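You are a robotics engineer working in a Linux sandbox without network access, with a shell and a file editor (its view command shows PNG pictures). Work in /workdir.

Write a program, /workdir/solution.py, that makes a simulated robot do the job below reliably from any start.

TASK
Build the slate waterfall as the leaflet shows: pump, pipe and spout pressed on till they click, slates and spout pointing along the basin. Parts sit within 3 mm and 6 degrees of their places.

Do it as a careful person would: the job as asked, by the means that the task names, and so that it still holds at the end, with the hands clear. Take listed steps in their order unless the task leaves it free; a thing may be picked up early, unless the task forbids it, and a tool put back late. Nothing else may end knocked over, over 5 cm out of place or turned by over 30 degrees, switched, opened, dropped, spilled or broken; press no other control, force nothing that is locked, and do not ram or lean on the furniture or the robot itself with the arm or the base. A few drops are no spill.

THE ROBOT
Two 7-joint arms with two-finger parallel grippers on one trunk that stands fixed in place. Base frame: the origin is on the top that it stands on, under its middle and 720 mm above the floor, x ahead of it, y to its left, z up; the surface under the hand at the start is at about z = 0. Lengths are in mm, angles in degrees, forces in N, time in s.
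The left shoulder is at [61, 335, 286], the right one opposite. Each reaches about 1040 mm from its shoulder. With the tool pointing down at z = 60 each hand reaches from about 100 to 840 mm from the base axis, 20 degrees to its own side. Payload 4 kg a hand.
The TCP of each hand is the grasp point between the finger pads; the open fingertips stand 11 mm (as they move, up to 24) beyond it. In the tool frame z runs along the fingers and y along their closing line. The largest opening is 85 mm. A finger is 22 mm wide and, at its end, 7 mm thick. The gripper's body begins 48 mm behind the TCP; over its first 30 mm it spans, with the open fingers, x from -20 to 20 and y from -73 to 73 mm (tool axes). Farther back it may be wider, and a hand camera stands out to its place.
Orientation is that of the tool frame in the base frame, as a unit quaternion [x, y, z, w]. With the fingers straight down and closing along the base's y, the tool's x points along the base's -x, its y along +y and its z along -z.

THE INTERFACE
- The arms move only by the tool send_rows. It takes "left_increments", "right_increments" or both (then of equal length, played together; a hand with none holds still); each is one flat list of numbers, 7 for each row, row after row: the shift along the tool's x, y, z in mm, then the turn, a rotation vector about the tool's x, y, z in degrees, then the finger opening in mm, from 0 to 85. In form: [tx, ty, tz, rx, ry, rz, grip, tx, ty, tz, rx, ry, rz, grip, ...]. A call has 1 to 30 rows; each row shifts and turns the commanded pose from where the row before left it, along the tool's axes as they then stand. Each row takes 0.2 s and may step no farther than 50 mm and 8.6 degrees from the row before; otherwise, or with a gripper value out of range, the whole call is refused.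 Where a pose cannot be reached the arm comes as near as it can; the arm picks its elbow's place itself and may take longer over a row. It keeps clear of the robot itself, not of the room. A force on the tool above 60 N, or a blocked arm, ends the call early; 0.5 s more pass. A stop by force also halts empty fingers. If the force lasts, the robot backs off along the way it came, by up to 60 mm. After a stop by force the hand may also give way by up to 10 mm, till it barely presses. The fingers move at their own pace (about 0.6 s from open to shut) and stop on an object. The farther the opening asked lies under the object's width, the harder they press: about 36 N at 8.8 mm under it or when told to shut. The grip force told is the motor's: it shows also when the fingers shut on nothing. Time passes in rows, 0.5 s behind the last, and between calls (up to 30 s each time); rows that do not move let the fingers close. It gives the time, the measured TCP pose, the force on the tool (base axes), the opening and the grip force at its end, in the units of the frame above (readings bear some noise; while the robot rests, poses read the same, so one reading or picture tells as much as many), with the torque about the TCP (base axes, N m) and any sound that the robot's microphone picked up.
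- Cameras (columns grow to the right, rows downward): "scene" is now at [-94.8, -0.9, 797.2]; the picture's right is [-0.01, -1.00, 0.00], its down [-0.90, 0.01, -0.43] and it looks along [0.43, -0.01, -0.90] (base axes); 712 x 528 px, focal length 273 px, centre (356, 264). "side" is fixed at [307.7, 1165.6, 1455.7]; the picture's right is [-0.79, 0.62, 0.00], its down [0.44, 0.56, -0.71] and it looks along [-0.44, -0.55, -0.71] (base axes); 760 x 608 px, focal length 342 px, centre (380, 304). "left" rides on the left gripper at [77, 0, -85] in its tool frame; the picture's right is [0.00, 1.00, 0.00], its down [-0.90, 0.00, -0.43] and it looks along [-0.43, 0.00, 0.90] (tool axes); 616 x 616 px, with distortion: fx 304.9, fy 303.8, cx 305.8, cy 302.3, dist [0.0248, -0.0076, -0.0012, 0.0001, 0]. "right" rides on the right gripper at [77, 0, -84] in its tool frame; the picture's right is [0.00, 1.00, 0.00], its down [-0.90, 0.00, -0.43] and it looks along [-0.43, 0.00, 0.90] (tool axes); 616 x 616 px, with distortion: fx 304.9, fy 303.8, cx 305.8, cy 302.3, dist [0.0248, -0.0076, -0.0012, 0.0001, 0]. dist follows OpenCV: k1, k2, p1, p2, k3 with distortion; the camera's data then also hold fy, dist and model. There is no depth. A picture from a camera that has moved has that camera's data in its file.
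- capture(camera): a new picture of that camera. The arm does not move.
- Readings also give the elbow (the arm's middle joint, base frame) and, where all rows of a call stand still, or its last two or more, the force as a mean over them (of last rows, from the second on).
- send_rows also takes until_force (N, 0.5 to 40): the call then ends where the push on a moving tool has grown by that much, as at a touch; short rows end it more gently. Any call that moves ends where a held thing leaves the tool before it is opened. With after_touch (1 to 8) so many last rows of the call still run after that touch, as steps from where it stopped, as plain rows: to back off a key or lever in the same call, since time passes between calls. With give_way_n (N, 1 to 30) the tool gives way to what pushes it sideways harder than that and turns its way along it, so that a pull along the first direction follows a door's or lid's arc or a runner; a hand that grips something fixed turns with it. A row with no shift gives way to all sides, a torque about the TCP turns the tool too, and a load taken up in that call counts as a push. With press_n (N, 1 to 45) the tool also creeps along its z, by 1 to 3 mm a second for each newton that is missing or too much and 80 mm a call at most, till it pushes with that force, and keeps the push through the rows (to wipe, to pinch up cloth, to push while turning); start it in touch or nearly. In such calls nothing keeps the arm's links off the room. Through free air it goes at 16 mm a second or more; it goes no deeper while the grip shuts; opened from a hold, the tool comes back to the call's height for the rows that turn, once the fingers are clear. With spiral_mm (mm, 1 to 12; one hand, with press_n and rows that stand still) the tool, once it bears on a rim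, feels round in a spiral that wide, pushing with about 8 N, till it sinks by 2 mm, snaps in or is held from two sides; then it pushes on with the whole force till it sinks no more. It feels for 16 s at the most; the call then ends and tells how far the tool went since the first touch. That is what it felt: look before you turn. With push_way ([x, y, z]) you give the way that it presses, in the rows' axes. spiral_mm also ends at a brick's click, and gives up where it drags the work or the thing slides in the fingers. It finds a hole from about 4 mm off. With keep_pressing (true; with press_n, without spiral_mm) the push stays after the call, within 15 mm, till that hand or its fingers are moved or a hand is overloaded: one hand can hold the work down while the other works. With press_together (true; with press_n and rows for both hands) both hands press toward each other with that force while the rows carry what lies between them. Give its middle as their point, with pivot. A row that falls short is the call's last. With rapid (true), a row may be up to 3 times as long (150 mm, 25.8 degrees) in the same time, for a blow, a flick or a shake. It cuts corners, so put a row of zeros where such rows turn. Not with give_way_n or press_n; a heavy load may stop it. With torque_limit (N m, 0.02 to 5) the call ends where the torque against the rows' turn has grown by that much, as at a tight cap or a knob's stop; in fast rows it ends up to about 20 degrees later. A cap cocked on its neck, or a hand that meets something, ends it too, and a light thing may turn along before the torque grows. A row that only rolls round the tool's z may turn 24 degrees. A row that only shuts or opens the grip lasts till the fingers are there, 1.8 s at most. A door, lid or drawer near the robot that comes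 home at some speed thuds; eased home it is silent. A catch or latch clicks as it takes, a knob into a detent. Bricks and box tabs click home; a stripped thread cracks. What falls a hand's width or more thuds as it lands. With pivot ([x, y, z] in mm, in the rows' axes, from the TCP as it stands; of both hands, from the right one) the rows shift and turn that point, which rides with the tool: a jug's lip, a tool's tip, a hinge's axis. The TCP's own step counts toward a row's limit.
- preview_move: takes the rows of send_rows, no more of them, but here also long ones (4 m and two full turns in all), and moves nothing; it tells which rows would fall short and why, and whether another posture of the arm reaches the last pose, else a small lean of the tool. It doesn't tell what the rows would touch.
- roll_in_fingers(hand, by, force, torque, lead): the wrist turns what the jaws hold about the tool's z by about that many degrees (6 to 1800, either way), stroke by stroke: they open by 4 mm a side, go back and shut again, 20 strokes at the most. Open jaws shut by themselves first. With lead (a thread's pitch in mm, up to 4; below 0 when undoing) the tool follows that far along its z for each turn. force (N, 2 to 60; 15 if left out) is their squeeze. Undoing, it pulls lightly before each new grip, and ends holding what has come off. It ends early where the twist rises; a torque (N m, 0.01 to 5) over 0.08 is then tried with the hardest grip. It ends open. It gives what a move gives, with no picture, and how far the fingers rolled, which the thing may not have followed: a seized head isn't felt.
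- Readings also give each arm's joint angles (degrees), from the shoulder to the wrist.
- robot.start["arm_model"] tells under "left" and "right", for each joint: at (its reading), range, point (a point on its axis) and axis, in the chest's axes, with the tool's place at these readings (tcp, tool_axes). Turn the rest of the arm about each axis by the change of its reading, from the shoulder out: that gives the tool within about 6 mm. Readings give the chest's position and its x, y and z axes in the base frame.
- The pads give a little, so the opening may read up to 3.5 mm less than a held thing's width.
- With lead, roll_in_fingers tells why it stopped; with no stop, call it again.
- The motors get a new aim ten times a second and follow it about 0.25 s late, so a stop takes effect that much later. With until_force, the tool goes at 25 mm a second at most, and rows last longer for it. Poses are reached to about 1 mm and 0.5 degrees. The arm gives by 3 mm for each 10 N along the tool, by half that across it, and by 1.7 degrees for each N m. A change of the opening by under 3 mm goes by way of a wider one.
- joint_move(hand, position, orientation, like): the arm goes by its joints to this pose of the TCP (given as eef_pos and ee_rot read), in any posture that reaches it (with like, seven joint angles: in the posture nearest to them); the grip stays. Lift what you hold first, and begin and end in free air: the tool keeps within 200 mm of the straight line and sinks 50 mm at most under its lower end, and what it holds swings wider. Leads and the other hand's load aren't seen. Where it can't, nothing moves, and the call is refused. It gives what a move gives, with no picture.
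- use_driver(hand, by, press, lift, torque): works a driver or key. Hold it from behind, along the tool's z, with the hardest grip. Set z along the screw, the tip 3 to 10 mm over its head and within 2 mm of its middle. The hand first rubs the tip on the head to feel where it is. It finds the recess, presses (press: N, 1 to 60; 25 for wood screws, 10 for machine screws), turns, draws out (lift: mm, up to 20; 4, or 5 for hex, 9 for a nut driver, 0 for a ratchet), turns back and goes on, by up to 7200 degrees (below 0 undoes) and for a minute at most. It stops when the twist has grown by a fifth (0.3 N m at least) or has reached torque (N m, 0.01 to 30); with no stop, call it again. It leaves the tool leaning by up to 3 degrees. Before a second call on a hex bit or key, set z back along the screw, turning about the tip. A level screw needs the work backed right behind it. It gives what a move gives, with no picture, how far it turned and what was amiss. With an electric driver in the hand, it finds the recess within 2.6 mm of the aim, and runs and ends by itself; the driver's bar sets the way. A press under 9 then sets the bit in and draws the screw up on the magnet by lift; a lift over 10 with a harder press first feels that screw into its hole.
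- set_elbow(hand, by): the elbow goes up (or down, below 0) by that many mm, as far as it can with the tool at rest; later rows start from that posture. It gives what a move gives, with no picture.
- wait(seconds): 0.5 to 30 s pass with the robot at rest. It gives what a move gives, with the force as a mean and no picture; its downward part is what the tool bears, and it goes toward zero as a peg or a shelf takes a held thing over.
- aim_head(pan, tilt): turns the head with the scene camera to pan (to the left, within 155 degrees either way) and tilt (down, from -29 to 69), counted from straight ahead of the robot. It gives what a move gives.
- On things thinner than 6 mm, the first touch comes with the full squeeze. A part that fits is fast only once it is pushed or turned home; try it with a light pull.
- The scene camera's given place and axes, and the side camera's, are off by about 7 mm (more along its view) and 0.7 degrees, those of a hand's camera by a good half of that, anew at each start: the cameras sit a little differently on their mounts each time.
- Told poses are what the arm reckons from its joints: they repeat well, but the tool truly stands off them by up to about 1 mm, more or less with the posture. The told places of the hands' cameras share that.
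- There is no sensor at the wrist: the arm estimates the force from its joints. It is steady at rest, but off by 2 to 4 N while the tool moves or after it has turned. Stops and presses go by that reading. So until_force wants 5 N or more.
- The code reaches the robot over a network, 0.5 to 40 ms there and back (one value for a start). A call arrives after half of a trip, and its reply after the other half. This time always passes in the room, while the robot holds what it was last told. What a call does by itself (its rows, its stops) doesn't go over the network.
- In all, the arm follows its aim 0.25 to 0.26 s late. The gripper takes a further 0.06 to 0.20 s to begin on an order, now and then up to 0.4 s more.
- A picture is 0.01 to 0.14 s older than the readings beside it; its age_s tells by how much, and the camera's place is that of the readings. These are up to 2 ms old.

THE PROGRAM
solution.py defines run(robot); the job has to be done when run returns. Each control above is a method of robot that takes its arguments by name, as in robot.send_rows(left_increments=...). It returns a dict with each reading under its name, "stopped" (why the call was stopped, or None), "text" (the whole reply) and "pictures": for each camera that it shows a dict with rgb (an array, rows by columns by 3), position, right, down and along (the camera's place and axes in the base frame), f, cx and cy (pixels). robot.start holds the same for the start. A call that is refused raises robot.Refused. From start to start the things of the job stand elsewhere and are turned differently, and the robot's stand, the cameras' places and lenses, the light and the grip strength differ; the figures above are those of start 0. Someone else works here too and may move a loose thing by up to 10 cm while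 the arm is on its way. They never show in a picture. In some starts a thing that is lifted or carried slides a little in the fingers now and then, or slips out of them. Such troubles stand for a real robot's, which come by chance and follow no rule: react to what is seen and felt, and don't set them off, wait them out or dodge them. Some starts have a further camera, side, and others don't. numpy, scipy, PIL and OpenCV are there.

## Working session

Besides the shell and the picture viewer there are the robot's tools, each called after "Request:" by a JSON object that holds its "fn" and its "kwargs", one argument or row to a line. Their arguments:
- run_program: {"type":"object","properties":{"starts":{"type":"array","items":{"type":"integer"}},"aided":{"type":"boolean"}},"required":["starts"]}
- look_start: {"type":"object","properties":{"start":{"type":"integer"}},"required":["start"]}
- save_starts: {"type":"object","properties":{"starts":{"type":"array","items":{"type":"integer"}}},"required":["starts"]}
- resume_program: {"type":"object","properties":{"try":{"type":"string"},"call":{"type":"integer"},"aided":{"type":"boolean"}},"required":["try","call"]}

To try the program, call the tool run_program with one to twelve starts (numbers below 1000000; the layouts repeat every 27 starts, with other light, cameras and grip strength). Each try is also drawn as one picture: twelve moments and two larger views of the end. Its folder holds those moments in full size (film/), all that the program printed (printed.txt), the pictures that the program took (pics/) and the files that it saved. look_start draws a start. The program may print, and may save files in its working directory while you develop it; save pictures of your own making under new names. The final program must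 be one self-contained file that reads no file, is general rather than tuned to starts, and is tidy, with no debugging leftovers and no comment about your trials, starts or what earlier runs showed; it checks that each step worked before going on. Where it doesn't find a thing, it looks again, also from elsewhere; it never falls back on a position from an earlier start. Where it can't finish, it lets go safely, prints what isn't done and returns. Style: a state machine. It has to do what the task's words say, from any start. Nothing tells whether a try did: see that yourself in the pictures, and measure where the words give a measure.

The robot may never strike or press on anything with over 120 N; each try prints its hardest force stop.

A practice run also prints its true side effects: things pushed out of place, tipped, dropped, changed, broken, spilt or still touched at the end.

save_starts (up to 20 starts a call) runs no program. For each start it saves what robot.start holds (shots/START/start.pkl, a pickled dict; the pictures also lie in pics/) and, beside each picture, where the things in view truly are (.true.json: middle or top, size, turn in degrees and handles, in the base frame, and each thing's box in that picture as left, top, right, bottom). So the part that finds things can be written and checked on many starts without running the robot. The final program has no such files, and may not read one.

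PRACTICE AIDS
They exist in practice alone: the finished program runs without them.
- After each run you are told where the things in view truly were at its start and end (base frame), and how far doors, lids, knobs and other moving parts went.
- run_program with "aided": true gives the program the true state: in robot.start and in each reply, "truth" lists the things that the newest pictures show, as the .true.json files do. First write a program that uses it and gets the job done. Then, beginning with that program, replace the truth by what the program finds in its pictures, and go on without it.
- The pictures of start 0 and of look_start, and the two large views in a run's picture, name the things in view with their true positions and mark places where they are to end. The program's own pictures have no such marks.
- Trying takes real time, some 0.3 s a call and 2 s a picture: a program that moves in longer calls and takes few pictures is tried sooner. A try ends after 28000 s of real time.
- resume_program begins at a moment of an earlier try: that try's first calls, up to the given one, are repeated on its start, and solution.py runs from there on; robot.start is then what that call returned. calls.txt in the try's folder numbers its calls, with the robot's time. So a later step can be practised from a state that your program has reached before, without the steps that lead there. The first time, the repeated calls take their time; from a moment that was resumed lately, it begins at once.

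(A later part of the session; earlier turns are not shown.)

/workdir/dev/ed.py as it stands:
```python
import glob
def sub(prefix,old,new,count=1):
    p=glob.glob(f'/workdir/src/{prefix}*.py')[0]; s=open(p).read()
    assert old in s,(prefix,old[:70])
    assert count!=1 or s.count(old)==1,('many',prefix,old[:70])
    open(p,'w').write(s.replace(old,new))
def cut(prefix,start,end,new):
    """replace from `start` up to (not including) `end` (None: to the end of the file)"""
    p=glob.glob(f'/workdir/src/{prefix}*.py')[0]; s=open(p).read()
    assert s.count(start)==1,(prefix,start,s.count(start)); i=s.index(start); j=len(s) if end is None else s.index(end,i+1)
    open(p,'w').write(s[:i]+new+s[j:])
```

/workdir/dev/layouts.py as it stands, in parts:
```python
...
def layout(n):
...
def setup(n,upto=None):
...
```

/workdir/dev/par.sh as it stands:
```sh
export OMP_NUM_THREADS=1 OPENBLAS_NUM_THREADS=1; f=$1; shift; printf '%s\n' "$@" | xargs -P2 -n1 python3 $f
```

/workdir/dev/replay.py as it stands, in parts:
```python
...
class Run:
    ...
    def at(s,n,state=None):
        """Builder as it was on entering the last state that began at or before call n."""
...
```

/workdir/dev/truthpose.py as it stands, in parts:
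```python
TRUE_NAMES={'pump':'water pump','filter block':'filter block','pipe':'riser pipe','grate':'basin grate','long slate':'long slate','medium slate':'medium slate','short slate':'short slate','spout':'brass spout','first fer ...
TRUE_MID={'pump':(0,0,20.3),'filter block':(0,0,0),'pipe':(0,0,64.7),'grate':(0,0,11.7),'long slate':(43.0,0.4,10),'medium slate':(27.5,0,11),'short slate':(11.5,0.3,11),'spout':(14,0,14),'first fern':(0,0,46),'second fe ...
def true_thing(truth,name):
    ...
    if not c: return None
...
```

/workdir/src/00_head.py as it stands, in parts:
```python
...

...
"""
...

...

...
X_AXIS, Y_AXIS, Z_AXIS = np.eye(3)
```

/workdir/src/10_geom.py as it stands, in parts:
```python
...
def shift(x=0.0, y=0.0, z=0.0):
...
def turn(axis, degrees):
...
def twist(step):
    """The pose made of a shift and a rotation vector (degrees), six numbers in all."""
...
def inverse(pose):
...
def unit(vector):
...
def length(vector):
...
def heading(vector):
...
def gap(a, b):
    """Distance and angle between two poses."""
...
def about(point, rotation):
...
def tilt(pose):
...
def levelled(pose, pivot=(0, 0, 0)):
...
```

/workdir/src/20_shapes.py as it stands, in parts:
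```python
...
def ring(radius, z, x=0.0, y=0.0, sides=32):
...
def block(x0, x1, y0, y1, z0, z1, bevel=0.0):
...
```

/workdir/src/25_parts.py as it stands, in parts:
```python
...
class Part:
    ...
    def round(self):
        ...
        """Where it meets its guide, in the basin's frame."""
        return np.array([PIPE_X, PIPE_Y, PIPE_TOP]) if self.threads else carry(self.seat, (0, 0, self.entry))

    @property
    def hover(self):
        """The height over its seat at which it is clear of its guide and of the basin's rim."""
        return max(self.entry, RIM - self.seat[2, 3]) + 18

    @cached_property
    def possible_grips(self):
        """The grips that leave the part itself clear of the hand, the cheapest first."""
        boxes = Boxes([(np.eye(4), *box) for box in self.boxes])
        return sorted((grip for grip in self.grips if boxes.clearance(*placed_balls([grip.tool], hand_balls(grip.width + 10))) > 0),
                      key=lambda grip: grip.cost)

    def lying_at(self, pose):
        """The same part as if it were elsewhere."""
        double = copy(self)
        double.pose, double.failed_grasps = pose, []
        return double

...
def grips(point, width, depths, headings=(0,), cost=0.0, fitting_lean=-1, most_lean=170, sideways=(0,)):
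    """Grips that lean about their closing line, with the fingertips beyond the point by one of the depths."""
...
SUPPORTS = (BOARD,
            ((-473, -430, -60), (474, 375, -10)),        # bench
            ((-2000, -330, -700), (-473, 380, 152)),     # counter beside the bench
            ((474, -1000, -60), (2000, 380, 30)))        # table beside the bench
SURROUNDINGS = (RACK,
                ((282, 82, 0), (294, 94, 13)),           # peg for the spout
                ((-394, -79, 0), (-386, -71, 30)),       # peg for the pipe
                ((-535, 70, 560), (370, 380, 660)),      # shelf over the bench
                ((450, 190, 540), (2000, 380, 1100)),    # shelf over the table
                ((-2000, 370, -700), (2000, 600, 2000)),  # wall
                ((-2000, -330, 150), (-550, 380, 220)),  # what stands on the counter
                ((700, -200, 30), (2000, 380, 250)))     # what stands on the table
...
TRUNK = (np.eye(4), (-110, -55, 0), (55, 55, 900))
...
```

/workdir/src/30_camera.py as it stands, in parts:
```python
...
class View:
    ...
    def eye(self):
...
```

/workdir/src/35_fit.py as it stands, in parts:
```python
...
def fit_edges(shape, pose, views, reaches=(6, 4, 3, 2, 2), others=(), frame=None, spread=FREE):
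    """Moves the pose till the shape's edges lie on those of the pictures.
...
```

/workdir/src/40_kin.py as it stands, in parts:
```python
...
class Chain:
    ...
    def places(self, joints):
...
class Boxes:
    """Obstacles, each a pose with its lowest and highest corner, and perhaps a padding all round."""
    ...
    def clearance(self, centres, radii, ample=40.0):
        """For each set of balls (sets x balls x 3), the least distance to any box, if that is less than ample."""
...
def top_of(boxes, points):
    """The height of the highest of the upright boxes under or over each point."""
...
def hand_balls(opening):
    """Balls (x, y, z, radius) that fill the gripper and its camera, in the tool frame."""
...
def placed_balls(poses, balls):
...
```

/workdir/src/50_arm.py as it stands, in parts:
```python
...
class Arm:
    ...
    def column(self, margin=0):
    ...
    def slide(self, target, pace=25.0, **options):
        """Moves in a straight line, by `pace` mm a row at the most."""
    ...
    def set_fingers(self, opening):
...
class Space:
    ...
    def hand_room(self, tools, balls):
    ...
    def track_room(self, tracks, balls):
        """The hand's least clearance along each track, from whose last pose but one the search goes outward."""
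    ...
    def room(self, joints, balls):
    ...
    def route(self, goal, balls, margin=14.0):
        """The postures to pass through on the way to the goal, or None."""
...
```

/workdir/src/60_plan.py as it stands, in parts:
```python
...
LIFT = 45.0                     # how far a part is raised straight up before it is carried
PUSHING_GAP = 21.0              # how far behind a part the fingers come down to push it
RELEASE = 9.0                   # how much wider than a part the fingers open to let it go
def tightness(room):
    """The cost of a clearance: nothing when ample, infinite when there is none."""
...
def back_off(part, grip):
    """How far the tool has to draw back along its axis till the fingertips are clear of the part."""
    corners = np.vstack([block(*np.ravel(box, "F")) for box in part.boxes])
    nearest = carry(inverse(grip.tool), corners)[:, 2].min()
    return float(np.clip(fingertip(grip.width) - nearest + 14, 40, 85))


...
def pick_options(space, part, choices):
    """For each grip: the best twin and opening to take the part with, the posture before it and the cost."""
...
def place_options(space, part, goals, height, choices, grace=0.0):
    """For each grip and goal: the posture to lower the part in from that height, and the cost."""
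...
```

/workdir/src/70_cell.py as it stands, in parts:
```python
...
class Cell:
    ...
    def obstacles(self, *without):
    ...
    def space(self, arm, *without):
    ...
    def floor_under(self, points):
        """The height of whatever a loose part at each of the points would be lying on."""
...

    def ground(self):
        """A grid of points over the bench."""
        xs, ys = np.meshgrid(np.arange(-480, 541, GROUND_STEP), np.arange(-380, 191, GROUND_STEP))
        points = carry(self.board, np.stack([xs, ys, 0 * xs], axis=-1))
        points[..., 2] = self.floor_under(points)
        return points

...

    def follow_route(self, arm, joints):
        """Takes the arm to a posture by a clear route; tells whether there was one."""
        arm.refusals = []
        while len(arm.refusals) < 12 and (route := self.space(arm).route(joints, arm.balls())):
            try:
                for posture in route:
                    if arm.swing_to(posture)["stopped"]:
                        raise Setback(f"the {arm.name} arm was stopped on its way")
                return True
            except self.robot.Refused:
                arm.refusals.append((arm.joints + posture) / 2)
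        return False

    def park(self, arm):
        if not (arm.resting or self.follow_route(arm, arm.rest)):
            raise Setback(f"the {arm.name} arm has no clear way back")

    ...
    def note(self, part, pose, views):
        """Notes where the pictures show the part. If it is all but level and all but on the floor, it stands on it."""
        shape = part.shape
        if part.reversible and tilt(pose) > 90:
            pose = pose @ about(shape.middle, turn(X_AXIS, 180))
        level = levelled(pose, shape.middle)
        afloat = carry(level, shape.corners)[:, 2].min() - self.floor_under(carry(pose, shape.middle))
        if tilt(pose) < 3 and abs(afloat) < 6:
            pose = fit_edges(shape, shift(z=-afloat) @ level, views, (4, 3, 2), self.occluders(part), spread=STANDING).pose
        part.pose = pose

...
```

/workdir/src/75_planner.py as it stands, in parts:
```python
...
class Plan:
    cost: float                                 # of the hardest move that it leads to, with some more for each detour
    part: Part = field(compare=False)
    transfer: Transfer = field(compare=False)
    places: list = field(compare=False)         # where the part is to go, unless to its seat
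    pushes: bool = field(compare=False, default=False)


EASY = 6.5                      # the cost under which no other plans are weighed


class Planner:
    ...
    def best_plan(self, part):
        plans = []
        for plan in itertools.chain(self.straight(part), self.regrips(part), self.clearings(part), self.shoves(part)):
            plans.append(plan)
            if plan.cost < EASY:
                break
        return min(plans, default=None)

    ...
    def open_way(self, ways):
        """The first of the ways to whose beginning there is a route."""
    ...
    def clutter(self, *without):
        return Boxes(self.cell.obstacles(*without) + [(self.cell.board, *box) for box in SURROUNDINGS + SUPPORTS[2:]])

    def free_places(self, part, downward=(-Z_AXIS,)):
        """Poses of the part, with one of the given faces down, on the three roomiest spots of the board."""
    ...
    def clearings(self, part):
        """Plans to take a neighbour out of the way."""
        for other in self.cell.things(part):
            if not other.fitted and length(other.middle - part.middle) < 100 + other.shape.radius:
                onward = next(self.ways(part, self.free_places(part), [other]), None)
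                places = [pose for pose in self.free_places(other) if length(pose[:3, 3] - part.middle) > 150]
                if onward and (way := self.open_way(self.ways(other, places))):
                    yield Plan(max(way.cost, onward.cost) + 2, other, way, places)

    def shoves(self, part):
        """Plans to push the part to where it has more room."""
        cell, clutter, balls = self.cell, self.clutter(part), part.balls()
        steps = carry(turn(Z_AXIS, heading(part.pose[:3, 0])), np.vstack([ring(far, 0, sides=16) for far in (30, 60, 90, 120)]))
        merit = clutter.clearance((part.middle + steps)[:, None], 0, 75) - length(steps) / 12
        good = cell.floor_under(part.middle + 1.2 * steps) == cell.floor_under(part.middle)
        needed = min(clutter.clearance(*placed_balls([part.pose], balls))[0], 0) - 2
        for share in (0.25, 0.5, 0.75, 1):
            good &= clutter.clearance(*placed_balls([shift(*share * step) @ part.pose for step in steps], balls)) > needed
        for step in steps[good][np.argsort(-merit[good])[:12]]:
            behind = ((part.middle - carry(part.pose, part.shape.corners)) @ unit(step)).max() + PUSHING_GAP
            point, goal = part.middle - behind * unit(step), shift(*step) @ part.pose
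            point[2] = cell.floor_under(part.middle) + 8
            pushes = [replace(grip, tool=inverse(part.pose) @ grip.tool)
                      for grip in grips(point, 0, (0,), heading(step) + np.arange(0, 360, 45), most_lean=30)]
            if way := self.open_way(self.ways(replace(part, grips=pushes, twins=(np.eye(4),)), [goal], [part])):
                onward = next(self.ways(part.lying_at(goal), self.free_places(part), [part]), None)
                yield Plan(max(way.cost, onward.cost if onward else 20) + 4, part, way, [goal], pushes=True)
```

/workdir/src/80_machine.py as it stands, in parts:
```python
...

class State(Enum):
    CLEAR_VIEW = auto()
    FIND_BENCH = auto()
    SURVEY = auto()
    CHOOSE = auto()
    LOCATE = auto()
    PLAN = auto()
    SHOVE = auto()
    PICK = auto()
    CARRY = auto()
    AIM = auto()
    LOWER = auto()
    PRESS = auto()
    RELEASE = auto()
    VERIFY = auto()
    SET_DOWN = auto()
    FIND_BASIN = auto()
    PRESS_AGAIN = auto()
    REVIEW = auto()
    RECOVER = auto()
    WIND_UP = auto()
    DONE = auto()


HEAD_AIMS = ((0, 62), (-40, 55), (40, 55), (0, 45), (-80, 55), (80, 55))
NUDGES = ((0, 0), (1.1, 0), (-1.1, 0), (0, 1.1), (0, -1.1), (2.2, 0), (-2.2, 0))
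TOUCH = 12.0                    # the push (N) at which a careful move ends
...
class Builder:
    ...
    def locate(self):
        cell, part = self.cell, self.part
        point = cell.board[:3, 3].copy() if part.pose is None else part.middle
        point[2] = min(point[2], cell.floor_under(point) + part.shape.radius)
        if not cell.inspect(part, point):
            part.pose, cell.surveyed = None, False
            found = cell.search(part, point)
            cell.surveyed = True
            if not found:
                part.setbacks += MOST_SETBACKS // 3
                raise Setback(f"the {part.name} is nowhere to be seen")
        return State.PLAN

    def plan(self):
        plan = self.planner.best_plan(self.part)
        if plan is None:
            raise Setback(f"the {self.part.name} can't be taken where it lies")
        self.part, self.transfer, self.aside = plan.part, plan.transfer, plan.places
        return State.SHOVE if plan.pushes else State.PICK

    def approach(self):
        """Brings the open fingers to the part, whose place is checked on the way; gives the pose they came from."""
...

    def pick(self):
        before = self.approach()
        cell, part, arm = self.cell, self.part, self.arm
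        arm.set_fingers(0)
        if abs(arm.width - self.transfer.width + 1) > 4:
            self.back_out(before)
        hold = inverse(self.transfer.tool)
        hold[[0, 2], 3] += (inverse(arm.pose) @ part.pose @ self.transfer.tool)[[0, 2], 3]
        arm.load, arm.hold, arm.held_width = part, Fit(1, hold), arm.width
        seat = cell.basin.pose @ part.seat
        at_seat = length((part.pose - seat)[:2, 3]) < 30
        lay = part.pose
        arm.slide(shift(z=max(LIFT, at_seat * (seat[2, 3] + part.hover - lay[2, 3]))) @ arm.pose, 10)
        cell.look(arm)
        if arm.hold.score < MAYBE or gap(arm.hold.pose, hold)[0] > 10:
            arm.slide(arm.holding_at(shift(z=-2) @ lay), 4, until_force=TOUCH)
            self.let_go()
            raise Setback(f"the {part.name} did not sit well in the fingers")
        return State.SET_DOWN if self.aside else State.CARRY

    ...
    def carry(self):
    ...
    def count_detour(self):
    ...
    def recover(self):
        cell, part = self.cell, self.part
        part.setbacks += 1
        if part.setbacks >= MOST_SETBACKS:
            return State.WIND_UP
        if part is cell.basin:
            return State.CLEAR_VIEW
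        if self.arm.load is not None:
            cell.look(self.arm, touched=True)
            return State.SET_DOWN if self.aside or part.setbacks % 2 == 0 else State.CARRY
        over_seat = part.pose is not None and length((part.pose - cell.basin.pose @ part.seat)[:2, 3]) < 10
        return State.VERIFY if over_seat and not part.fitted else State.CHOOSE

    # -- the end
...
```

View /tmp/a.png

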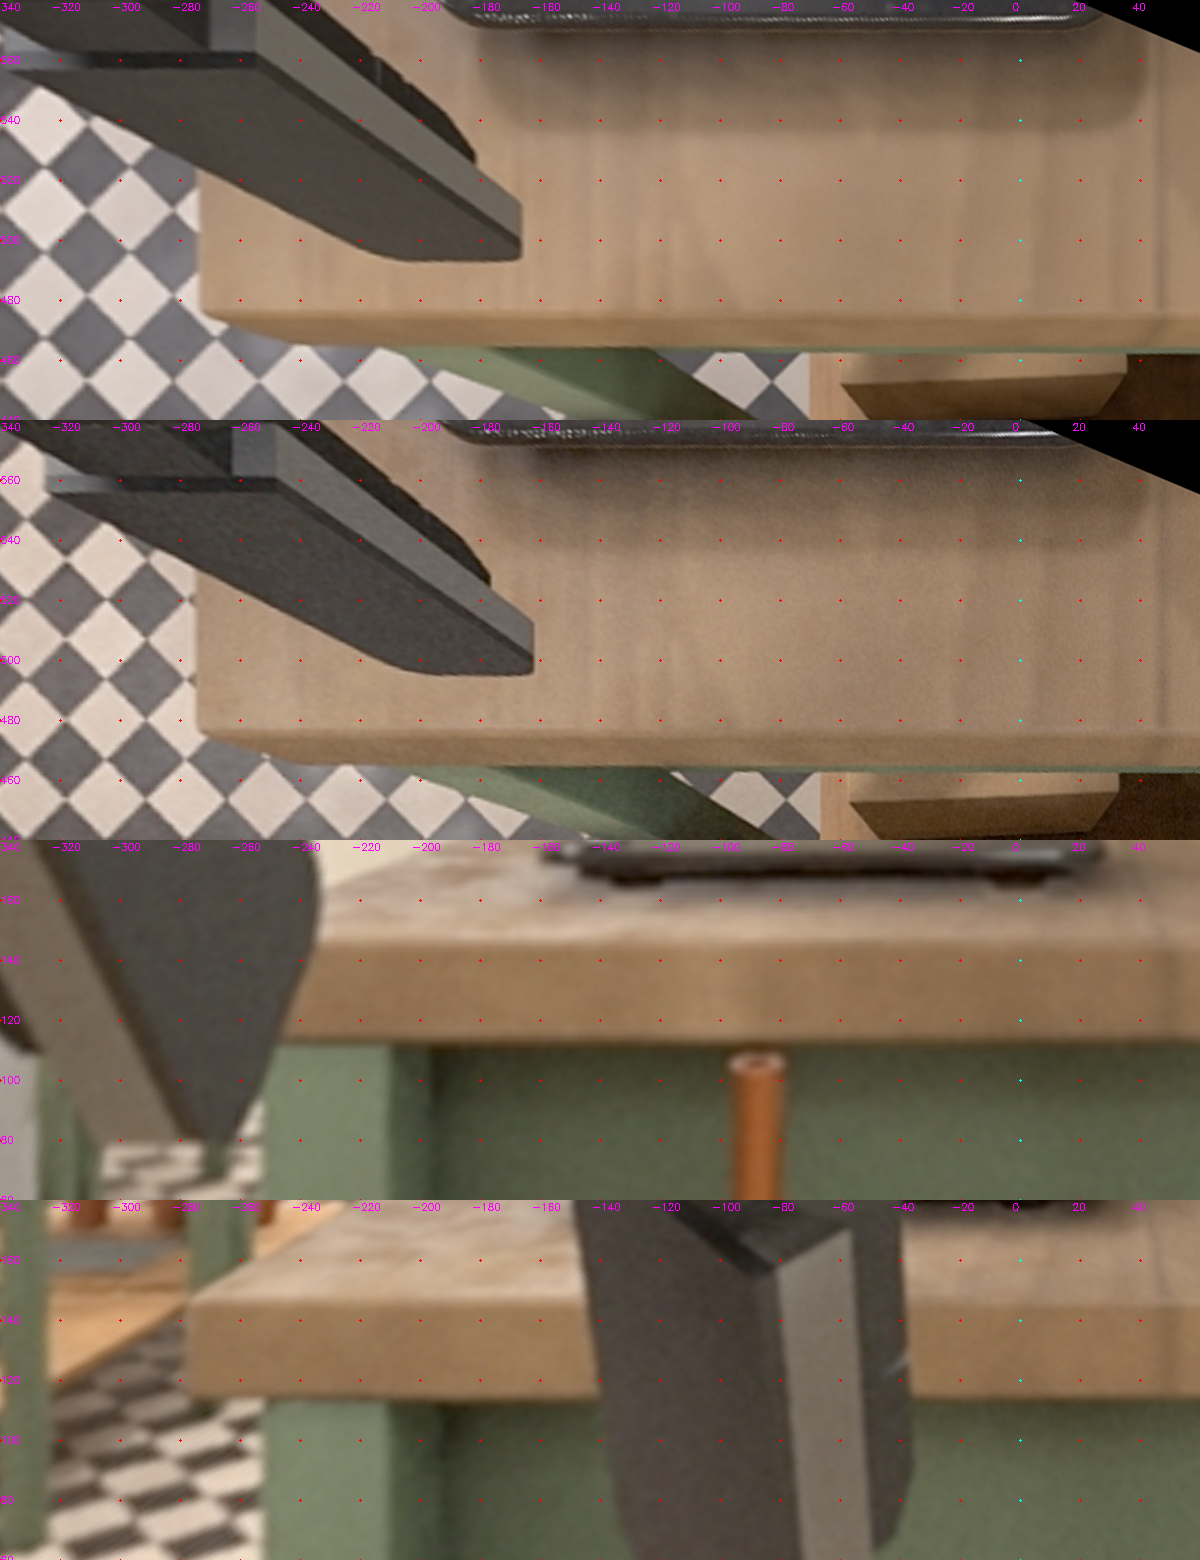

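```bash
cd /workdir/dev; cat > e1.py <<'E'
from ed import *
sub('25','''            ((-2000, -330, -700), (-473, 380, 152)),     # counter beside the bench''','''            ((-2000, -278, 112), (-474, 380, 151)),      # top of the counter beside the bench''')
sub('25','''                ((-2000, -330, 150), (-550, 380, 220)),  # what stands on the counter''','''                ((-2000, -260, -700), (-495, 380, 112)),  # frame of the counter
                ((-2000, -278, 150), (-555, 380, 220)),  # what stands on the counter''')
E
python3 e1.py; cat pl2.py; cat > d2.py <<'E'
from replay import *
for run,n in (('012_start78',102),('012_start62',None)):
    R=Run(run); n=n or [s[1] for s in R.states if s[2]=='PLAN'][0]; B=R.at(n,'PLAN'); t=time.time(); p=B.planner.best_plan(B.part)
    print(run,P(B.part.pose),p and (p.cost,p.part.name,p.pushes,p.transfer.width,p.transfer.opening,P(p.transfer.lies@p.transfer.tool)),time.time()-t)
E
python3 d2.py; cat > d3.py <<'E'
from layouts import *
for n in range(27):
    board,P=layout(n)
    print(n,' '.join(f"{k[:3]}({','.join(str(int(x)) for x in carry(inverse(board)@p,TRUE_MID[k])[:2])};{heading((inverse(board)@p)[:3,0]):.0f}{'' if tilt(p)<1 else '/%d'%tilt(p)})" for k,p in P.items() if p is not None and k!='basin'))
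E
python3 d3.py
```

```text
from layouts import *
for arg in sys.argv[1:]:
  n,k=map(int,arg.split(':')); B,cell=setup(n,k); p=cell.kit[k]
  for nopipe in (0,1)[:1+(k<2)]:
    if nopipe: cell.kit[2].pose=None
    s=f'{n} {p.name} nopipe {nopipe}'
    for a in cell.arms:
        sp=cell.space(a,p); G=p.possible_grips
        T=np.array([p.pose@t@g.tool for g in G for t in p.twins]); W=np.repeat([g.width for g in G],len(p.twins)); r=np.zeros(len(T))
        for w in set(W): r[W==w]=sp.hand_room(T[W==w],hand_balls(min(85,w+6)))
        r[T[:,2,2]>-.1]=-99; ok=r>.7
        s+=f'\n    {a.name} bestroom {r.max():.1f} free {ok.sum()}/{len(T)}'
        if ok.any():
            s+=f' ik {a.chain.postures(T[ok])[1].sum()} reach {np.isfinite(sp.reach(T[ok][:,None],hand_balls(60))[1]).sum()}'
            b,o,j,c=pick_options(sp,p,p.pose,G); f=np.flatnonzero(np.isfinite(c)); s+=f' picks {len(f)}'
            for i in f[np.argsort(c[f])][:3]: s+=f'\n       cost {c[i]:.1f} w {G[i].width} axis {(p.pose@p.twins[b[i]]@G[i].tool)[:3,2].round(2).tolist()} {j[i].round()} place {place_options(sp,p,cell.free_places(p,[-Z_AXIS]),LIFT,[G[i]])[2]} route {sp.route(j[i],hand_balls(o[i])) is not None}'
    print(s,flush=True)
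012_start78 [188.8, 442.5, 21.2] yaw -79.8 tilt 20.7 None 3.211509943008423
012_start62 [212.3, 457.5, 7.8] yaw -119.1 tilt 15.9 (np.float64(9.116681356520882), 'pipe', False, 14, np.float64(32.0), '[273.3, 416.2, 117.3] yaw 26.6 tilt 170.0') 6.252488374710083
0 pum(-354,-132;-15) fil(-191,-177;127) pip(-390,-75;0) gra(-320,55;0) lon(171,-182;166) med(213,0;0) sho(433,105;-10/14) spo(209,93;69) fir(305,35;-116) sec(466,-70;0/45)
1 pum(-289,-169;-74) fil(-302,-98;34) pip(-390,-75;0) gra(-320,55;0) lon(230,-83;0) med(394,-159;-105/8) sho(413,90;173) spo(285,-4;-106) fir(152,-177;-94) sec(249,-182;141)
2 pum(-332,-159;-130/12) fil(-147,-170;89) pip(-390,-75;0) gra(-320,55;0) lon(230,-83;0) med(213,0;0) sho(214,102;59) spo(92,115;23) fir(240,-165;-96) sec(444,52;-77)
3 pum(-283,-167;74/14) fil(-394,-137;36) pip(-390,-75;0) gra(-320,55;0) lon(230,-83;0) med(213,0;0) sho(228,83;152) spo(452,38;99) fir(312,-7;-12) sec(101,82;-11)
4 pum(-79,-174;-116) fil(-360,-138;86) pip(-390,-75;0) gra(-320,55;0) lon(88,-170;5) med(213,0;0) sho(435,52;-124/15) spo(29,109;-11) fir(303,27;-27) sec(334,-139;172)
5 pum(-251,-183;20) fil(-150,113;-114) pip(-390,-75;0) gra(-320,55;0) lon(230,-83;0) med(159,-182;14) sho(184,65;9) spo(339,114;110) fir(442,-85;-156) sec(399,87;5)
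6 pum(-265,-168;166) fil(-207,-181;-83) pip(-390,-75;0) gra(-320,55;0) lon(230,-83;0) med(241,68;149) sho(9,-180;150) spo(398,80;145) fir(101,-163;155) sec(343,-157;-68)
7 pum(-333,-163;154/25) fil(-68,-172;-45/90) pip(-390,-75;0) gra(-320,55;0) lon(323,-149;-101/7) med(213,0;0) sho(197,83;0) spo(340,90;67) fir(122,77;110) sec(465,-25;0/42)
8 pum(-438,-133;151/17) fil(-142,-165;140) pip(-390,-75;0) gra(-320,55;0) lon(230,-83;0) med(213,0;0) sho(142,100;18) spo(56,105;132) fir(440,-50;-100) sec(391,130;-151)
9 pum(-419,-123;-18) fil(-192,112;-148) pip(-390,-75;0) gra(-320,55;0) lon(315,0;-84) med(213,0;0) sho(353,-144;-32/18) spo(426,-63;-141) fir(146,-180;48) sec(440,19;143)
10 pum(-27,-175;-26) fil(-355,-119;48) pip(-390,-74;0) gra(-320,55;0) lon(229,-84;0) med(213,0;0) sho(396,112;-18) spo(417,9;110) fir(373,-137;-116) sec(177,99;151)
11 pum(-106,-179;-57) fil(-338,-166;-45/90) pip(-390,-75;0) gra(-320,55;0) lon(230,-83;0) med(386,-131;143) sho(167,-175;-81/8) spo(98,119;170) fir(235,-184;125) sec(415,86;-34)
12 pum(-63,122;92) fil(-142,-163;74) pip(-390,-75;0) gra(-320,54;0) lon(302,-177;-22/7) med(-32,-173;165) sho(211,38;166) spo(313,-34;115) fir(441,-9;-162) sec(329,98;-13)
13 pum(-148,115;-64) fil(-337,-111;96) pip(-390,-75;0) gra(-320,55;0) lon(230,-83;0) med(213,0;0) sho(250,-176;-37) spo(71,115;-5) fir(440,-29;46) sec(209,100;44)
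14 pum(-63,117;163) fil(-108,-161;-33/14) pip(-390,-75;0) gra(-320,55;0) lon(230,-83;0) med(213,0;0) sho(279,-169;69/8) spo(444,-69;-131) fir(187,-170;8) sec(368,106;122)
15 pum(-410,-132;34) fil(-325,-138;144) pip(-390,-75;0) gra(-320,55;0) lon(230,-83;0) med(171,99;-6) sho(334,-167;62/8) spo(379,67;173) fir(445,82;-179) sec(71,91;97)
16 pum(-292,-134;179) fil(-420,-121;-178) pip(-390,-75;0) gra(-320,55;0) lon(230,-83;0) med(213,0;0) sho(-137,119;-169) spo(431,-23;-135) fir(374,98;42) sec(117,119;-61)
17 pum(-330,-173;-89) fil(-297,-48;113) pip(-390,-75;0) gra(-320,55;0) lon(230,-83;0) med(272,26;180) sho(136,98;-159) spo(420,-68;-49) fir(334,-124;101) sec(239,97;-174)
18 pum(-404,-165;114/12) fil(-281,-169;-45/90) pip(-390,-75;0) gra(-320,55;0) lon(230,-83;0) med(213,0;0) sho(197,83;0) spo(93,103;-13) fir(375,-60;0) sec(363,-154;-56)
19 pum(56,-182;-170) fil(-307,-121;-80) pip(-390,-75;0) gra(-320,55;0) lon(230,-83;0) med(213,0;0) sho(122,102;-149) spo(-24,112;-113) fir(409,-125;-36) sec(375,20;0)
20 pum(-333,-163;-80/14) fil(-338,-54;-155) pip(-390,-75;0) gra(-320,55;0) lon(230,-83;0) med(89,98;-153) sho(-142,117;178) spo(316,96;-102) fir(370,111;-154) sec(465,40;0/42)
21 pum(-392,-163;-165/19) fil(-114,-164;112) pip(-390,-75;0) gra(-320,55;0) lon(340,-129;4) med(213,0;0) sho(197,83;0) spo(69,68;-141) fir(356,91;-101) sec(465,-18;0/44)
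22 pum(-131,-183;15) fil(-104,109;-157) pip(-390,-75;0) gra(-320,54;0) lon(228,-83;0) med(211,0;0) sho(75,42;-86) spo(241,-184;-113) fir(377,-121;-90) sec(366,100;6)
23 pum(-392,-163;15/21) fil(-184,-166;-30) pip(-390,-75;0) gra(-320,55;0) lon(230,-83;0) med(236,36;-168) sho(124,86;8) spo(266,-154;26) fir(443,63;-153) sec(383,-189;-90/75)
24 pum(-231,-159;-5) fil(-417,-157;10/21) pip(-390,-75;0) gra(-320,55;0) lon(230,-83;0) med(213,0;0) sho(131,107;-3) spo(422,14;89) fir(375,109;63) sec(382,-158;84)
25 pum(-325,-127;66) fil(-80,-174;-98) pip(-390,-75;0) gra(-320,55;0) lon(230,-83;0) med(213,0;0) sho(162,76;15) spo(38,-173;-117) fir(306,-2;121) sec(165,-164;88)
26 pum(-269,-167;27) fil(-322,-104;84) pip(-390,-75;0) gra(-320,55;0) lon(230,-83;0) med(213,0;0) sho(117,119;179) spo(441,-102;-144) fir(462,4;0/45) sec(375,118;99)
```

```bash
cd /workdir/dev; cat > e1.py <<'E'
from ed import *
s=open('/workdir/src/80_machine.py').read(); i=s.index('class State(Enum):'); j=s.index('HEAD_AIMS')
enum=s[i:j].replace('    SHOVE = auto()\n','    SHOVE = auto()\n    DRAG = auto()\n'); open('/workdir/src/80_machine.py','w').write(s[:i]+s[j:])
open('/workdir/src/00_head.py','a').write(enum)
sub('75','    pushes: bool = field(compare=False, default=False)','    state: State = field(compare=False, default=State.PICK)')
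sub('75','self.shoves(part))','self.shifts(part))')
sub('75','''                if onward and (way := self.open_way(self.ways(other, places))):
                    yield Plan(max(way.cost, onward.cost) + 2, other, way, places)''','''                if way := self.open_way(self.ways(other, places)):
                    yield Plan(max(way.cost, onward.cost if onward else HOPELESS + 5) + 2, other, way, places)''')
sub('75','''EASY = 6.5                      # the cost under which no other plans are weighed
''','''EASY = 6.5                      # the cost under which no other plans are weighed
HOPELESS = 20.0                 # the cost of a move after which no way onward is known
''')
cut('75','    def shoves(self, part):',None,'''    def shifts(self, part):
        """Plans to drag or push the part in a straight line to where it has more room."""
        for step in self.roomier_steps(part):
            goal = self.cell.on_floor(part, shift(*step) @ part.pose)
            for state, holds in ((State.DRAG, self.pinches(part)), (State.SHOVE, self.pushes(part, step))):
                holds = [replace(grip, tool=inverse(part.pose) @ grip.tool) for grip in holds]
                ways = self.ways(replace(part, grips=holds, twins=(np.eye(4),)), [goal], [part])
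                if way := self.open_way(way for way in ways if self.sweeps_freely(part, way, step)):
                    onward = next(self.ways(part.lying_at(goal), self.free_places(part), [part]), None)
                    yield Plan(max(way.cost, onward.cost if onward else HOPELESS) + 3, part, way, [goal], state)

    def roomier_steps(self, part):
        """Level steps along which nothing is in the part's way and that end on even ground; the most promising first."""
        clutter, balls = self.clutter(part), part.balls()
        steps = carry(turn(Z_AXIS, heading(part.pose[:3, 0])), np.vstack([ring(far, 0, sides=16) for far in (30, 60, 90, 120)]))
        merit = clutter.clearance((part.middle + steps)[:, None], 0, 75) - length(steps) / 12
        floors = self.cell.floor_under(part.middle + steps[:, None] + ring(0.6 * part.shape.radius, 0, sides=8))
        good = (np.ptp(floors, axis=1) < 1) & (floors[:, 0] < self.cell.board[2, 3] + 1)
        needed = min(clutter.clearance(*placed_balls([part.pose], balls))[0], 0) - 2
        for share in (0.25, 0.5, 0.75, 1):
            good &= clutter.clearance(*placed_balls([shift(*share * step) @ part.pose for step in steps], balls)) > needed
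        return steps[good][np.argsort(-merit[good])[:12]]

    def pinches(self, part):
        """Grips (in the base frame) from above, right across the part, whichever way its faces point."""
        holds = []
        for angle in range(0, 360, 20):
            across = turn(Z_AXIS, angle)[:3, 1]
            spread = (carry(part.pose, part.box_corners) - part.middle) @ across
            if np.ptp(spread) < 75:
                point = part.middle + across * (spread.min() + spread.max()) / 2
                holds += grips(point, 4 * np.ceil(np.ptp(spread) / 4), (6, 0), (angle,), most_lean=30)
        return holds

    def pushes(self, part, step):
        """Poses (in the base frame) of the shut fingers behind the part, unless the step leads uphill."""
        behind = ((part.middle - carry(part.pose, part.shape.corners)) @ unit(step)).max() + PUSHING_GAP
        point, floor = part.middle - behind * unit(step), self.cell.floor_under(part.middle)
        headings = heading(step) + np.arange(0, 360, 45) if self.cell.floor_under(part.middle + step) == floor else ()
        return grips((*point[:2], floor + 8), 0, (0,), headings, cost=1, most_lean=30)

    def sweeps_freely(self, part, way, step):
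        tools = [shift(*share * step) @ way.lies @ way.tool for share in np.linspace(0, 1, 9)]
        return self.cell.space(way.arm, part).hand_room(shift(z=HOP) @ tools, hand_balls(way.width)).min() > 1


''')
sub('25','''    def lying_at(self, pose):''','''    @cached_property
    def box_corners(self):
        return np.vstack([block(*np.ravel(box, "F")) for box in self.boxes])

    def lying_at(self, pose):''')
sub('60','''    corners = np.vstack([block(*np.ravel(box, "F")) for box in part.boxes])
    nearest = carry(inverse(grip.tool), corners)''','''    nearest = carry(inverse(grip.tool), part.box_corners)''')
sub('60','''PUSHING_GAP =''','''HOP = 14.0                      # how far it is raised to be dragged
PUSHING_GAP =''')
sub('70','''    def ground(self):''','''    def on_floor(self, part, pose):
        """The pose, raised or lowered till the part's lowest corner is on the floor."""
        return shift(z=self.floor_under(carry(pose, part.shape.middle)) - carry(pose, part.shape.corners)[:, 2].min()) @ pose

    def ground(self):''')
sub('70','''        afloat = carry(level, shape.corners)[:, 2].min() - self.floor_under(carry(pose, shape.middle))
        if tilt(pose) < 3 and abs(afloat) < 6:
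            pose = fit_edges(shape, shift(z=-afloat) @ level, views''','''        standing = self.on_floor(part, level)
        if tilt(pose) < 3 and gap(level, standing)[0] < 6:
            pose = fit_edges(shape, standing, views''')
sub('80','        return State.SHOVE if plan.pushes else State.PICK','        return plan.state')
sub('80','''    def pick(self):''','''    def drag(self):
        before = self.approach()
        arm, back = self.arm, inverse(self.arm.aim) @ before
        rise = (self.aside[0] - self.part.pose)[2, 3]
        arm.set_fingers(0)
        arm.slide(shift(z=HOP) @ arm.aim, 5)
        arm.slide(shift(z=HOP - rise) @ self.aside[0] @ self.transfer.tool, 5, until_force=TOUCH)
        arm.slide(shift(z=rise - HOP - 2) @ arm.aim, 3, until_force=TOUCH)
        arm.set_fingers(self.transfer.opening)
        arm.slide(arm.aim @ back, 10)
        self.part.pose = self.aside[0]
        return self.count_detour()

    def pick(self):''')
sub('80','''        over_seat = part.pose is not None and length((part.pose - cell.basin.pose @ part.seat)[:2, 3]) < 10
        return State.VERIFY if over_seat and not part.fitted else State.CHOOSE
''','''        if part.fitted or part.pose is None:
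            return State.CHOOSE
        part.pose = cell.on_floor(part, part.pose)
        return State.VERIFY if length((part.pose - cell.basin.pose @ part.seat)[:2, 3]) < 10 else State.CHOOSE
''')
sub('80','''        point[2] = min(point[2], cell.floor_under(point) + part.shape.radius)
''','')
sub('70','''    def follow_route(self, arm, joints):''','''    def follow_route(self, arm, joints, margin=14.0):''')
sub('70','route(joints, arm.balls())):','route(joints, arm.balls(), margin)):')
sub('70','self.follow_route(arm, arm.rest)):','self.follow_route(arm, arm.rest) or self.follow_route(arm, arm.rest, margin=3.0)):')
E
python3 e1.py; sed -i 's/p.pushes/p.state,P(p.places[0])/' d2.py; python3 d2.py
```

```text
012_start78 [188.8, 442.5, 21.2] yaw -79.8 tilt 20.7 (23.0, 'filter block', <State.DRAG: 8>, '[159.3, 437.2, 22.3] yaw -79.8 tilt 20.7', np.float64(52.0), np.float64(58.0), '[191.3, 438.0, 35.2] yaw 120.0 tilt 160.0') 25.78369641304016
012_start62 [212.3, 457.5, 7.8] yaw -119.1 tilt 15.9 (np.float64(9.116681356520882), 'pipe', <State.PICK: 9>, '[346.8, -54.8, 9.7] yaw -90.0 tilt 0.0', 14, np.float64(32.0), '[273.3, 416.2, 117.3] yaw 26.6 tilt 170.0') 12.086625337600708
```

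```bash
cd /workdir/dev; cat > d3.py <<'E'
from replay import *
R=Run('012_start78'); B=R.at(102,'PLAN'); pl=B.planner; c=B.cell; part=B.part; a=c.arms[0]
for nopipe in (0,1):
  if nopipe: c.kit[2].pose=None
  holds=[replace(g,tool=inverse(part.pose)@g.tool) for g in pl.pinches(part)]; q=replace(part,grips=holds,twins=(np.eye(4),)); sp=c.space(a,part)
  for nm,qq in (('pinch',q),('exact',part)):
   for arm in c.arms:
    G=qq.possible_grips; tw,op,j,co=pick_options(c.space(arm,part),qq,G); f=np.flatnonzero(np.isfinite(co)); print(nm,arm.name,len(qq.grips),len(G),len(f))
    for i in f[np.argsort(co[f])][:5]: print('  ',co[i].round(1),G[i].width,(part.pose@qq.twins[tw[i]]@G[i].tool)[:3,:3].T.round(2).tolist(),j[i].round())
  print([s[:2].round().tolist() for s in pl.roomier_steps(part)])
  for p in pl.shifts(part): print(round(p.cost,1),p.state,P(p.places[0]),round(p.transfer.cost,1))
E
python3 d3.py
```

```text
pinch left 252 252 0
pinch right 252 252 4
   5.0 52.0 [[-0.47, 0.81, 0.34], [0.87, 0.5, -0.0], [-0.17, 0.3, -0.94]] [ 74.  67.  -0.  38. -16.  62.  52.]
   5.3 52.0 [[0.47, -0.81, -0.34], [-0.87, -0.5, 0.0], [-0.17, 0.3, -0.94]] [  74.   67.   -0.   38.  -16.   62. -128.]
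   6.4 52.0 [[-0.47, 0.81, 0.34], [0.87, 0.5, -0.0], [-0.17, 0.3, -0.94]] [ 74.  67.  -0.  38. -16.  62.  52.]
   6.8 52.0 [[0.47, -0.81, -0.34], [-0.87, -0.5, 0.0], [-0.17, 0.3, -0.94]] [  74.   67.   -0.   38.  -16.   62. -128.]
exact left 490 490 0
exact right 490 490 0
[[-30.0, -5.0], [-25.0, -16.0], [-6.0, -29.0], [-17.0, -25.0], [-59.0, -11.0], [-13.0, -59.0], [-34.0, -49.0], [-51.0, -32.0], [-29.0, 6.0], [-76.0, -49.0], [-51.0, -74.0], [-89.0, -16.0]]
23.0 State.DRAG [159.3, 437.2, 22.3] yaw -79.8 tilt 20.7 7.0
23.0 State.DRAG [163.5, 426.3, 22.3] yaw -79.8 tilt 20.7 7.9
23.0 State.DRAG [171.6, 417.8, 22.3] yaw -79.8 tilt 20.7 6.1
23.0 State.DRAG [159.5, 448.9, 22.3] yaw -79.8 tilt 20.7 7.2
pinch left 252 252 5
   2.1 44.0 [[0.81, -0.3, -0.5], [-0.34, -0.94, 0.0], [-0.47, 0.17, -0.87]] [ -9.  31.   0. 132.  20.  45.  11.]
   3.2 44.0 [[0.81, -0.3, -0.5], [-0.34, -0.94, 0.0], [-0.47, 0.17, -0.87]] [ -9.  31.   0. 132.  20.  45.  11.]
   3.4 44.0 [[-0.81, 0.3, 0.5], [0.34, 0.94, -0.0], [-0.47, 0.17, -0.87]] [  -9.   31.    0.  132.   20.   45. -169.]
   4.0 52.0 [[0.66, -0.56, -0.5], [-0.64, -0.77, 0.0], [-0.38, 0.32, -0.87]] [-25.  35. -35. 138.  45.  52. -11.]
   4.6 44.0 [[-0.81, 0.3, 0.5], [0.34, 0.94, -0.0], [-0.47, 0.17, -0.87]] [  -9.   31.    0.  132.   20.   45. -169.]
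pinch right 252 252 19
   1.4 52.0 [[-0.43, 0.75, 0.5], [0.87, 0.5, -0.0], [-0.25, 0.43, -0.87]] [ 70.  62.  -0.  55. -31.  47.  69.]
   1.4 52.0 [[0.47, -0.81, -0.34], [-0.87, -0.5, 0.0], [-0.17, 0.3, -0.94]] [  74.   67.   -0.   38.  -16.   62. -128.]
   1.6 52.0 [[0.43, -0.75, -0.5], [-0.87, -0.5, 0.0], [-0.25, 0.43, -0.87]] [  70.   62.   -0.   55.  -31.   47. -111.]
   1.9 52.0 [[-0.66, 0.56, 0.5], [0.64, 0.77, -0.0], [-0.38, 0.32, -0.87]] [ 67.  72.  -0.  31. -31.  70.  82.]
   2.0 48.0 [[-0.15, 0.85, 0.5], [0.98, 0.17, -0.0], [-0.09, 0.49, -0.87]] [ 75.  57.  -0.  68. -25.  31.  44.]
exact left 490 490 0
exact right 490 490 0
[[-30.0, -5.0], [-25.0, -16.0], [-6.0, -29.0], [-17.0, -25.0], [-59.0, -11.0], [-13.0, -59.0], [-34.0, -49.0], [-51.0, -32.0], [-29.0, 6.0], [-76.0, -49.0], [-51.0, -74.0], [-89.0, -16.0]]
23.0 State.DRAG [159.3, 437.2, 22.3] yaw -79.8 tilt 20.7 2.9
23.0 State.DRAG [163.5, 426.3, 22.3] yaw -79.8 tilt 20.7 2.7
6.8 State.DRAG [182.4, 413.1, 22.3] yaw -79.8 tilt 20.7 2.7
8.3 State.DRAG [171.6, 417.8, 22.3] yaw -79.8 tilt 20.7 2.7
6.9 State.DRAG [176.0, 383.8, 22.3] yaw -79.8 tilt 20.7 2.7
7.6 State.DRAG [154.5, 393.2, 22.3] yaw -79.8 tilt 20.7 4.6
9.9 State.SHOVE [138.3, 410.1, 22.3] yaw -79.8 tilt 20.7 6.9
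23.0 State.DRAG [159.5, 448.9, 22.3] yaw -79.8 tilt 20.7 2.2
```

```bash
cd /workdir/dev; cat > e1.py <<'E'
from ed import *
sub('75','self.shifts(part))','self.drags(part),\n                                    self.shoves(part))')
cut('75','    def shifts(self, part):',None,'''    def drags(self, part):
        """Plans to pinch the part from above, whichever way its faces point, and draw it to where it has more room."""
        pinches = []
        for angle in range(0, 360, 20):
            across = turn(Z_AXIS, angle)[:3, 1]
            spread = (carry(part.pose, part.box_corners) - part.middle) @ across
            if np.ptp(spread) < 75:
                point = part.middle + across * (spread.min() + spread.max()) / 2
                pinches += grips(point, 4 * np.ceil(np.ptp(spread) / 4), (6, 0), (angle,), most_lean=40)
        return self.shifts(State.DRAG, part, pinches, self.roomier_steps(part))

    def shoves(self, part):
        """Plans to push the part with shut fingers to where it has more room."""
        floor = self.cell.floor_under(part.middle)
        for step in [step for step in self.roomier_steps(part) if self.cell.floor_under(part.middle + step) == floor][:12]:
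            behind = ((part.middle - carry(part.pose, part.shape.corners)) @ unit(step)).max() + PUSHING_GAP
            x, y, _ = part.middle - behind * unit(step)
            pushes = grips((x, y, floor + 8), 0, (0,), heading(step) + np.arange(0, 360, 45), cost=1, most_lean=30)
            yield from self.shifts(State.SHOVE, part, pushes, [step])

    def shifts(self, state, part, holds, steps):
        """Plans to move the part in a straight line by one of the steps, with one of the grips (given in the base frame)."""
        holds = [replace(grip, tool=inverse(part.pose) @ grip.tool) for grip in holds]
        goals = [self.cell.on_floor(part, shift(*step) @ part.pose) for step in steps]
        if way := self.open_way(self.ways(replace(part, grips=holds, twins=(np.eye(4),)), goals, [part])):
            space, tool = self.cell.space(way.arm, part), shift(z=HOP * (state is State.DRAG)) @ part.pose @ way.tool
            sweeps = np.array([[shift(*share * step) @ tool for share in np.linspace(0, 1, 12)] for step in steps])
            costs = place_options(space, part, goals, LIFT, [way])[1][0] + tightness(space.track_room(sweeps, hand_balls(way.width)))
            for index in np.flatnonzero(np.isfinite(costs))[:6]:
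                onward = next(self.ways(part.lying_at(goals[index]), self.free_places(part), [part]), None)
                yield Plan(max(way.cost, onward.cost if onward else HOPELESS) + 3, part, way, [goals[index]], state)

    def roomier_steps(self, part):
        """Level steps along which nothing is in the part's way and that end on even ground; the most promising first."""
        cell, clutter, balls = self.cell, self.clutter(part), part.balls()
        steps = carry(turn(Z_AXIS, heading(part.pose[:3, 0])), np.vstack([ring(far, 0, sides=16) for far in range(30, 181, 30)]))
        ends = part.middle + steps
        merit = clutter.clearance(ends[:, None], 0, 75) - length(steps) / 12 - length(ends - cell.board[:3, 3]) / 10
        floors = cell.floor_under(ends[:, None] + ring(0.6 * part.shape.radius, 0, sides=8))
        good = (np.ptp(floors, axis=1) < 1) & (floors[:, 0] < cell.board[2, 3] + 1)
        needed = min(clutter.clearance(*placed_balls([part.pose], balls))[0], 0) - 2
        for share in np.linspace(0.1, 1, 10):
            good &= clutter.clearance(*placed_balls([shift(*share * step) @ part.pose for step in steps], balls)) > needed
        return steps[good][np.argsort(-merit[good])]


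''')
sub('75','''        return Boxes(self.cell.obstacles(*without) + [(self.cell.board, *box) for box in SURROUNDINGS + SUPPORTS[2:]])''','''        """All that stands on the bench or around it."""
        cell = self.cell
        return Boxes(cell.obstacles(*without) + [(cell.board, *box) for box in SURROUNDINGS + SUPPORTS[2:]]
                     + [TRUNK] + [box for arm in cell.arms for box in arm.column(40)])''')
sub('75','HOPELESS + 5','HOPELESS')
E
python3 e1.py; python3 d2.py
```

```text
012_start78 [188.8, 442.5, 21.2] yaw -79.8 tilt 20.7 (np.float64(8.578512656366442), 'filter block', <State.DRAG: 8>, '[269.7, 316.2, 32.3] yaw -79.8 tilt 20.7', np.float64(48.0), np.float64(58.0), '[190.5, 432.6, 33.2] yaw 100.0 tilt 140.0') 16.01099467277527
012_start62 [212.3, 457.5, 7.8] yaw -119.1 tilt 15.9 (np.float64(9.116681356520882), 'pipe', <State.PICK: 9>, '[346.8, -54.8, 9.7] yaw -90.0 tilt 0.0', 14, np.float64(32.0), '[273.3, 416.2, 117.3] yaw 26.6 tilt 170.0') 7.282260179519653
```

```bash
cd /workdir/dev; cat > mc.py <<'E'
from layouts import *
from scipy.optimize import minimize
def surface(p):
    pts=[]
    for c,_ in p.shape.solids:
        h=ConvexHull(c); w=np.random.default_rng(0).dirichlet([.5]*3,60)
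        for s in h.simplices:
            tri=c[s]; pts.append(tri); 
            if length(np.cross(tri[1]-tri[0],tri[2]-tri[0]))>60: pts.append(w@tri)
    return np.vstack(pts)
def rest(cell,p,pose):
    pts=surface(p); boxes=[(cell.board,*b) for b in SUPPORTS[:2]]; com=np.array(p.shape.middle)*[1,1,.7]
    def at(x):
        q=about(carry(pose,com),twist([0,0,0,x[0],x[1],0]))@pose; w=carry(q,pts)
        return shift(z=(np.maximum(top_of(boxes,w),cell.board[2,3]-10)-w[:,2]).max())@q
    r=minimize(lambda x:carry(at(x),com)[2],[0,0],method='Nelder-Mead',options=dict(initial_simplex=[[0,0],[3,0],[0,3]],xatol=.2,fatol=.01))
    return at(r.x if length(r.x)>2 else (0,0))
def chain(B,cell,p):
    s=''
    for _ in range(6):
        pl=B.planner.best_plan(p)
        if pl is None: return s+'FAIL'
        T=pl.transfer; q=pl.part; s+=f"{pl.state.name[0]}{'' if q is p else q.name[:3]}:{T.arm.name[0]}{pl.cost:.0f} "
        if not pl.places: return s
        q.pose=rest(cell,q,pl.places[place_options(cell.space(T.arm,q),q,pl.places,LIFT,[T])[1][0].argmin()])
    return s+'FAIL-LOOP'
if __name__=='__main__':
  for seed in map(int,sys.argv[1:]):
    rng=np.random.default_rng(seed); n=rng.integers(27); k=rng.choice([0,0,1,1,3,4,5,6,7,8,9]); B,cell=setup(n,k); p=cell.kit[k]; t=time.time(); clutter=B.planner.clutter(p); old=p.pose
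    for _ in range(300):
        d=rng.uniform(-100,100,2); q=shift(*d)@about(p.middle,turn(Z_AXIS,rng.uniform(0,360) if k!=3 else rng.uniform(-30,30)))@levelled(old,p.shape.middle)
        loc=carry(inverse(cell.board)@q,p.shape.middle)
        if length(d)>100 or abs(loc[0])>460 or not -250<loc[1]<135: continue
        if clutter.clearance(*placed_balls([cell.on_floor(p,q)],p.balls()))[0]>2: p.pose=rest(cell,p,q); break
    loc=carry(inverse(cell.board),p.middle); d=f'{seed} L{n} {p.name} {loc[:2].round()} yaw {heading((inverse(cell.board)@p.pose)[:3,0]):.0f} tilt {tilt(p.pose):.0f}:'
    print(d,chain(B,cell,p),f'[{time.time()-t:.0f}s]',flush=True)
E
timeout 560 bash par.sh mc.py $(seq 0 199) > /tmp/mc.txt; wc -l /tmp/mc.txt; grep -E "FAIL|[DS]:|P[a-z]" /tmp/mc.txt
```

```text
200 /tmp/mc.txt
24 L10 filter block [-370. -139.] yaw -130 tilt 0: Ppip:l4 P:r3  [7s]
44 L18 pump [-440. -198.] yaw -24 tilt 0: D:r6 P:r5 P:l1  [21s]
69 L1 medium slate [ 321. -154.] yaw 160 tilt 12: Psec:l6 P:l4  [10s]
126 L8 pump [-446.  -46.] yaw -162 tilt 14: Ppip:l5 P:l4 P:l2  [13s]
139 L11 grate [-373.  133.] yaw -28 tilt 0: FAIL [0s]
132 L23 pump [-443. -103.] yaw -28 tilt 15: Ppip:l9 P:l8 P:r1  [39s]
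142 L0 pump [-438.  -79.] yaw 68 tilt 20: Ppip:l10 P:r9 P:l1  [27s]
157 L1 filter block [-383. -133.] yaw 44 tilt 0: Ppip:l4 P:r2  [6s]
164 L15 pump [-383. -163.] yaw 92 tilt 14: Ppip:l6 P:l5 P:r1  [18s]
171 L21 pump [-400. -112.] yaw -67 tilt 0: Ppip:l4 P:r3 P:r1  [12s]
172 L9 pump [-439.  -39.] yaw 92 tilt 27: Ppip:l8 P:r7 P:r1  [14s]
```

```bash
cd /workdir/dev; cat > moved.py <<'E'
from replay import *
exec(open('/workdir/dev/truthpose.py').read())
for d in sorted(sum((glob.glob(f'/workdir/runs/{a}*/log.pkl') for a in sys.argv[1:]),[])):
    R=Run(d.split('/')[3]); last={}
    for n,r in R.calls.items():
        if r[2]!='capture': continue
        st=[s for s in R.states if s[1]<n][-1]
        for t in r[4].get('truth',[]):
            if 'centre' not in t or t['name'] not in TRUE_NAMES.values() or 'fern' in t['name']: continue
            k=t['name']; c=np.array(t['centre'])
            if k in last and last[k] is not None and length(c-last[k][1])>8:
                if abs(c[2]-last[k][1][2])<15 and not (st[2] in('DRAG','SHOVE')): print(R.dir[-12:],k,last[k][0],n,st[2],last[k][1],c,last[k][2],t['yaw'],t.get('tilt'))
                else: last[k]=None; continue
            if last.get(k,0) is not None: last[k]=(n,c,t['yaw'])
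E
python3 moved.py 01
```

```text
/012_start63 long slate 303 309 LOCATE [ 347. -290.   20.] [ 329. -285.   20.] -174.0 -167.0 0
/012_start63 long slate 314 320 LOCATE [ 329. -285.   20.] [ 311. -283.   20.] -167.0 -160.0 0
/012_start65 filter block 87 94 PICK [180. 363.  12.] [140. 417.  12.] -28.0 149.0 90
```

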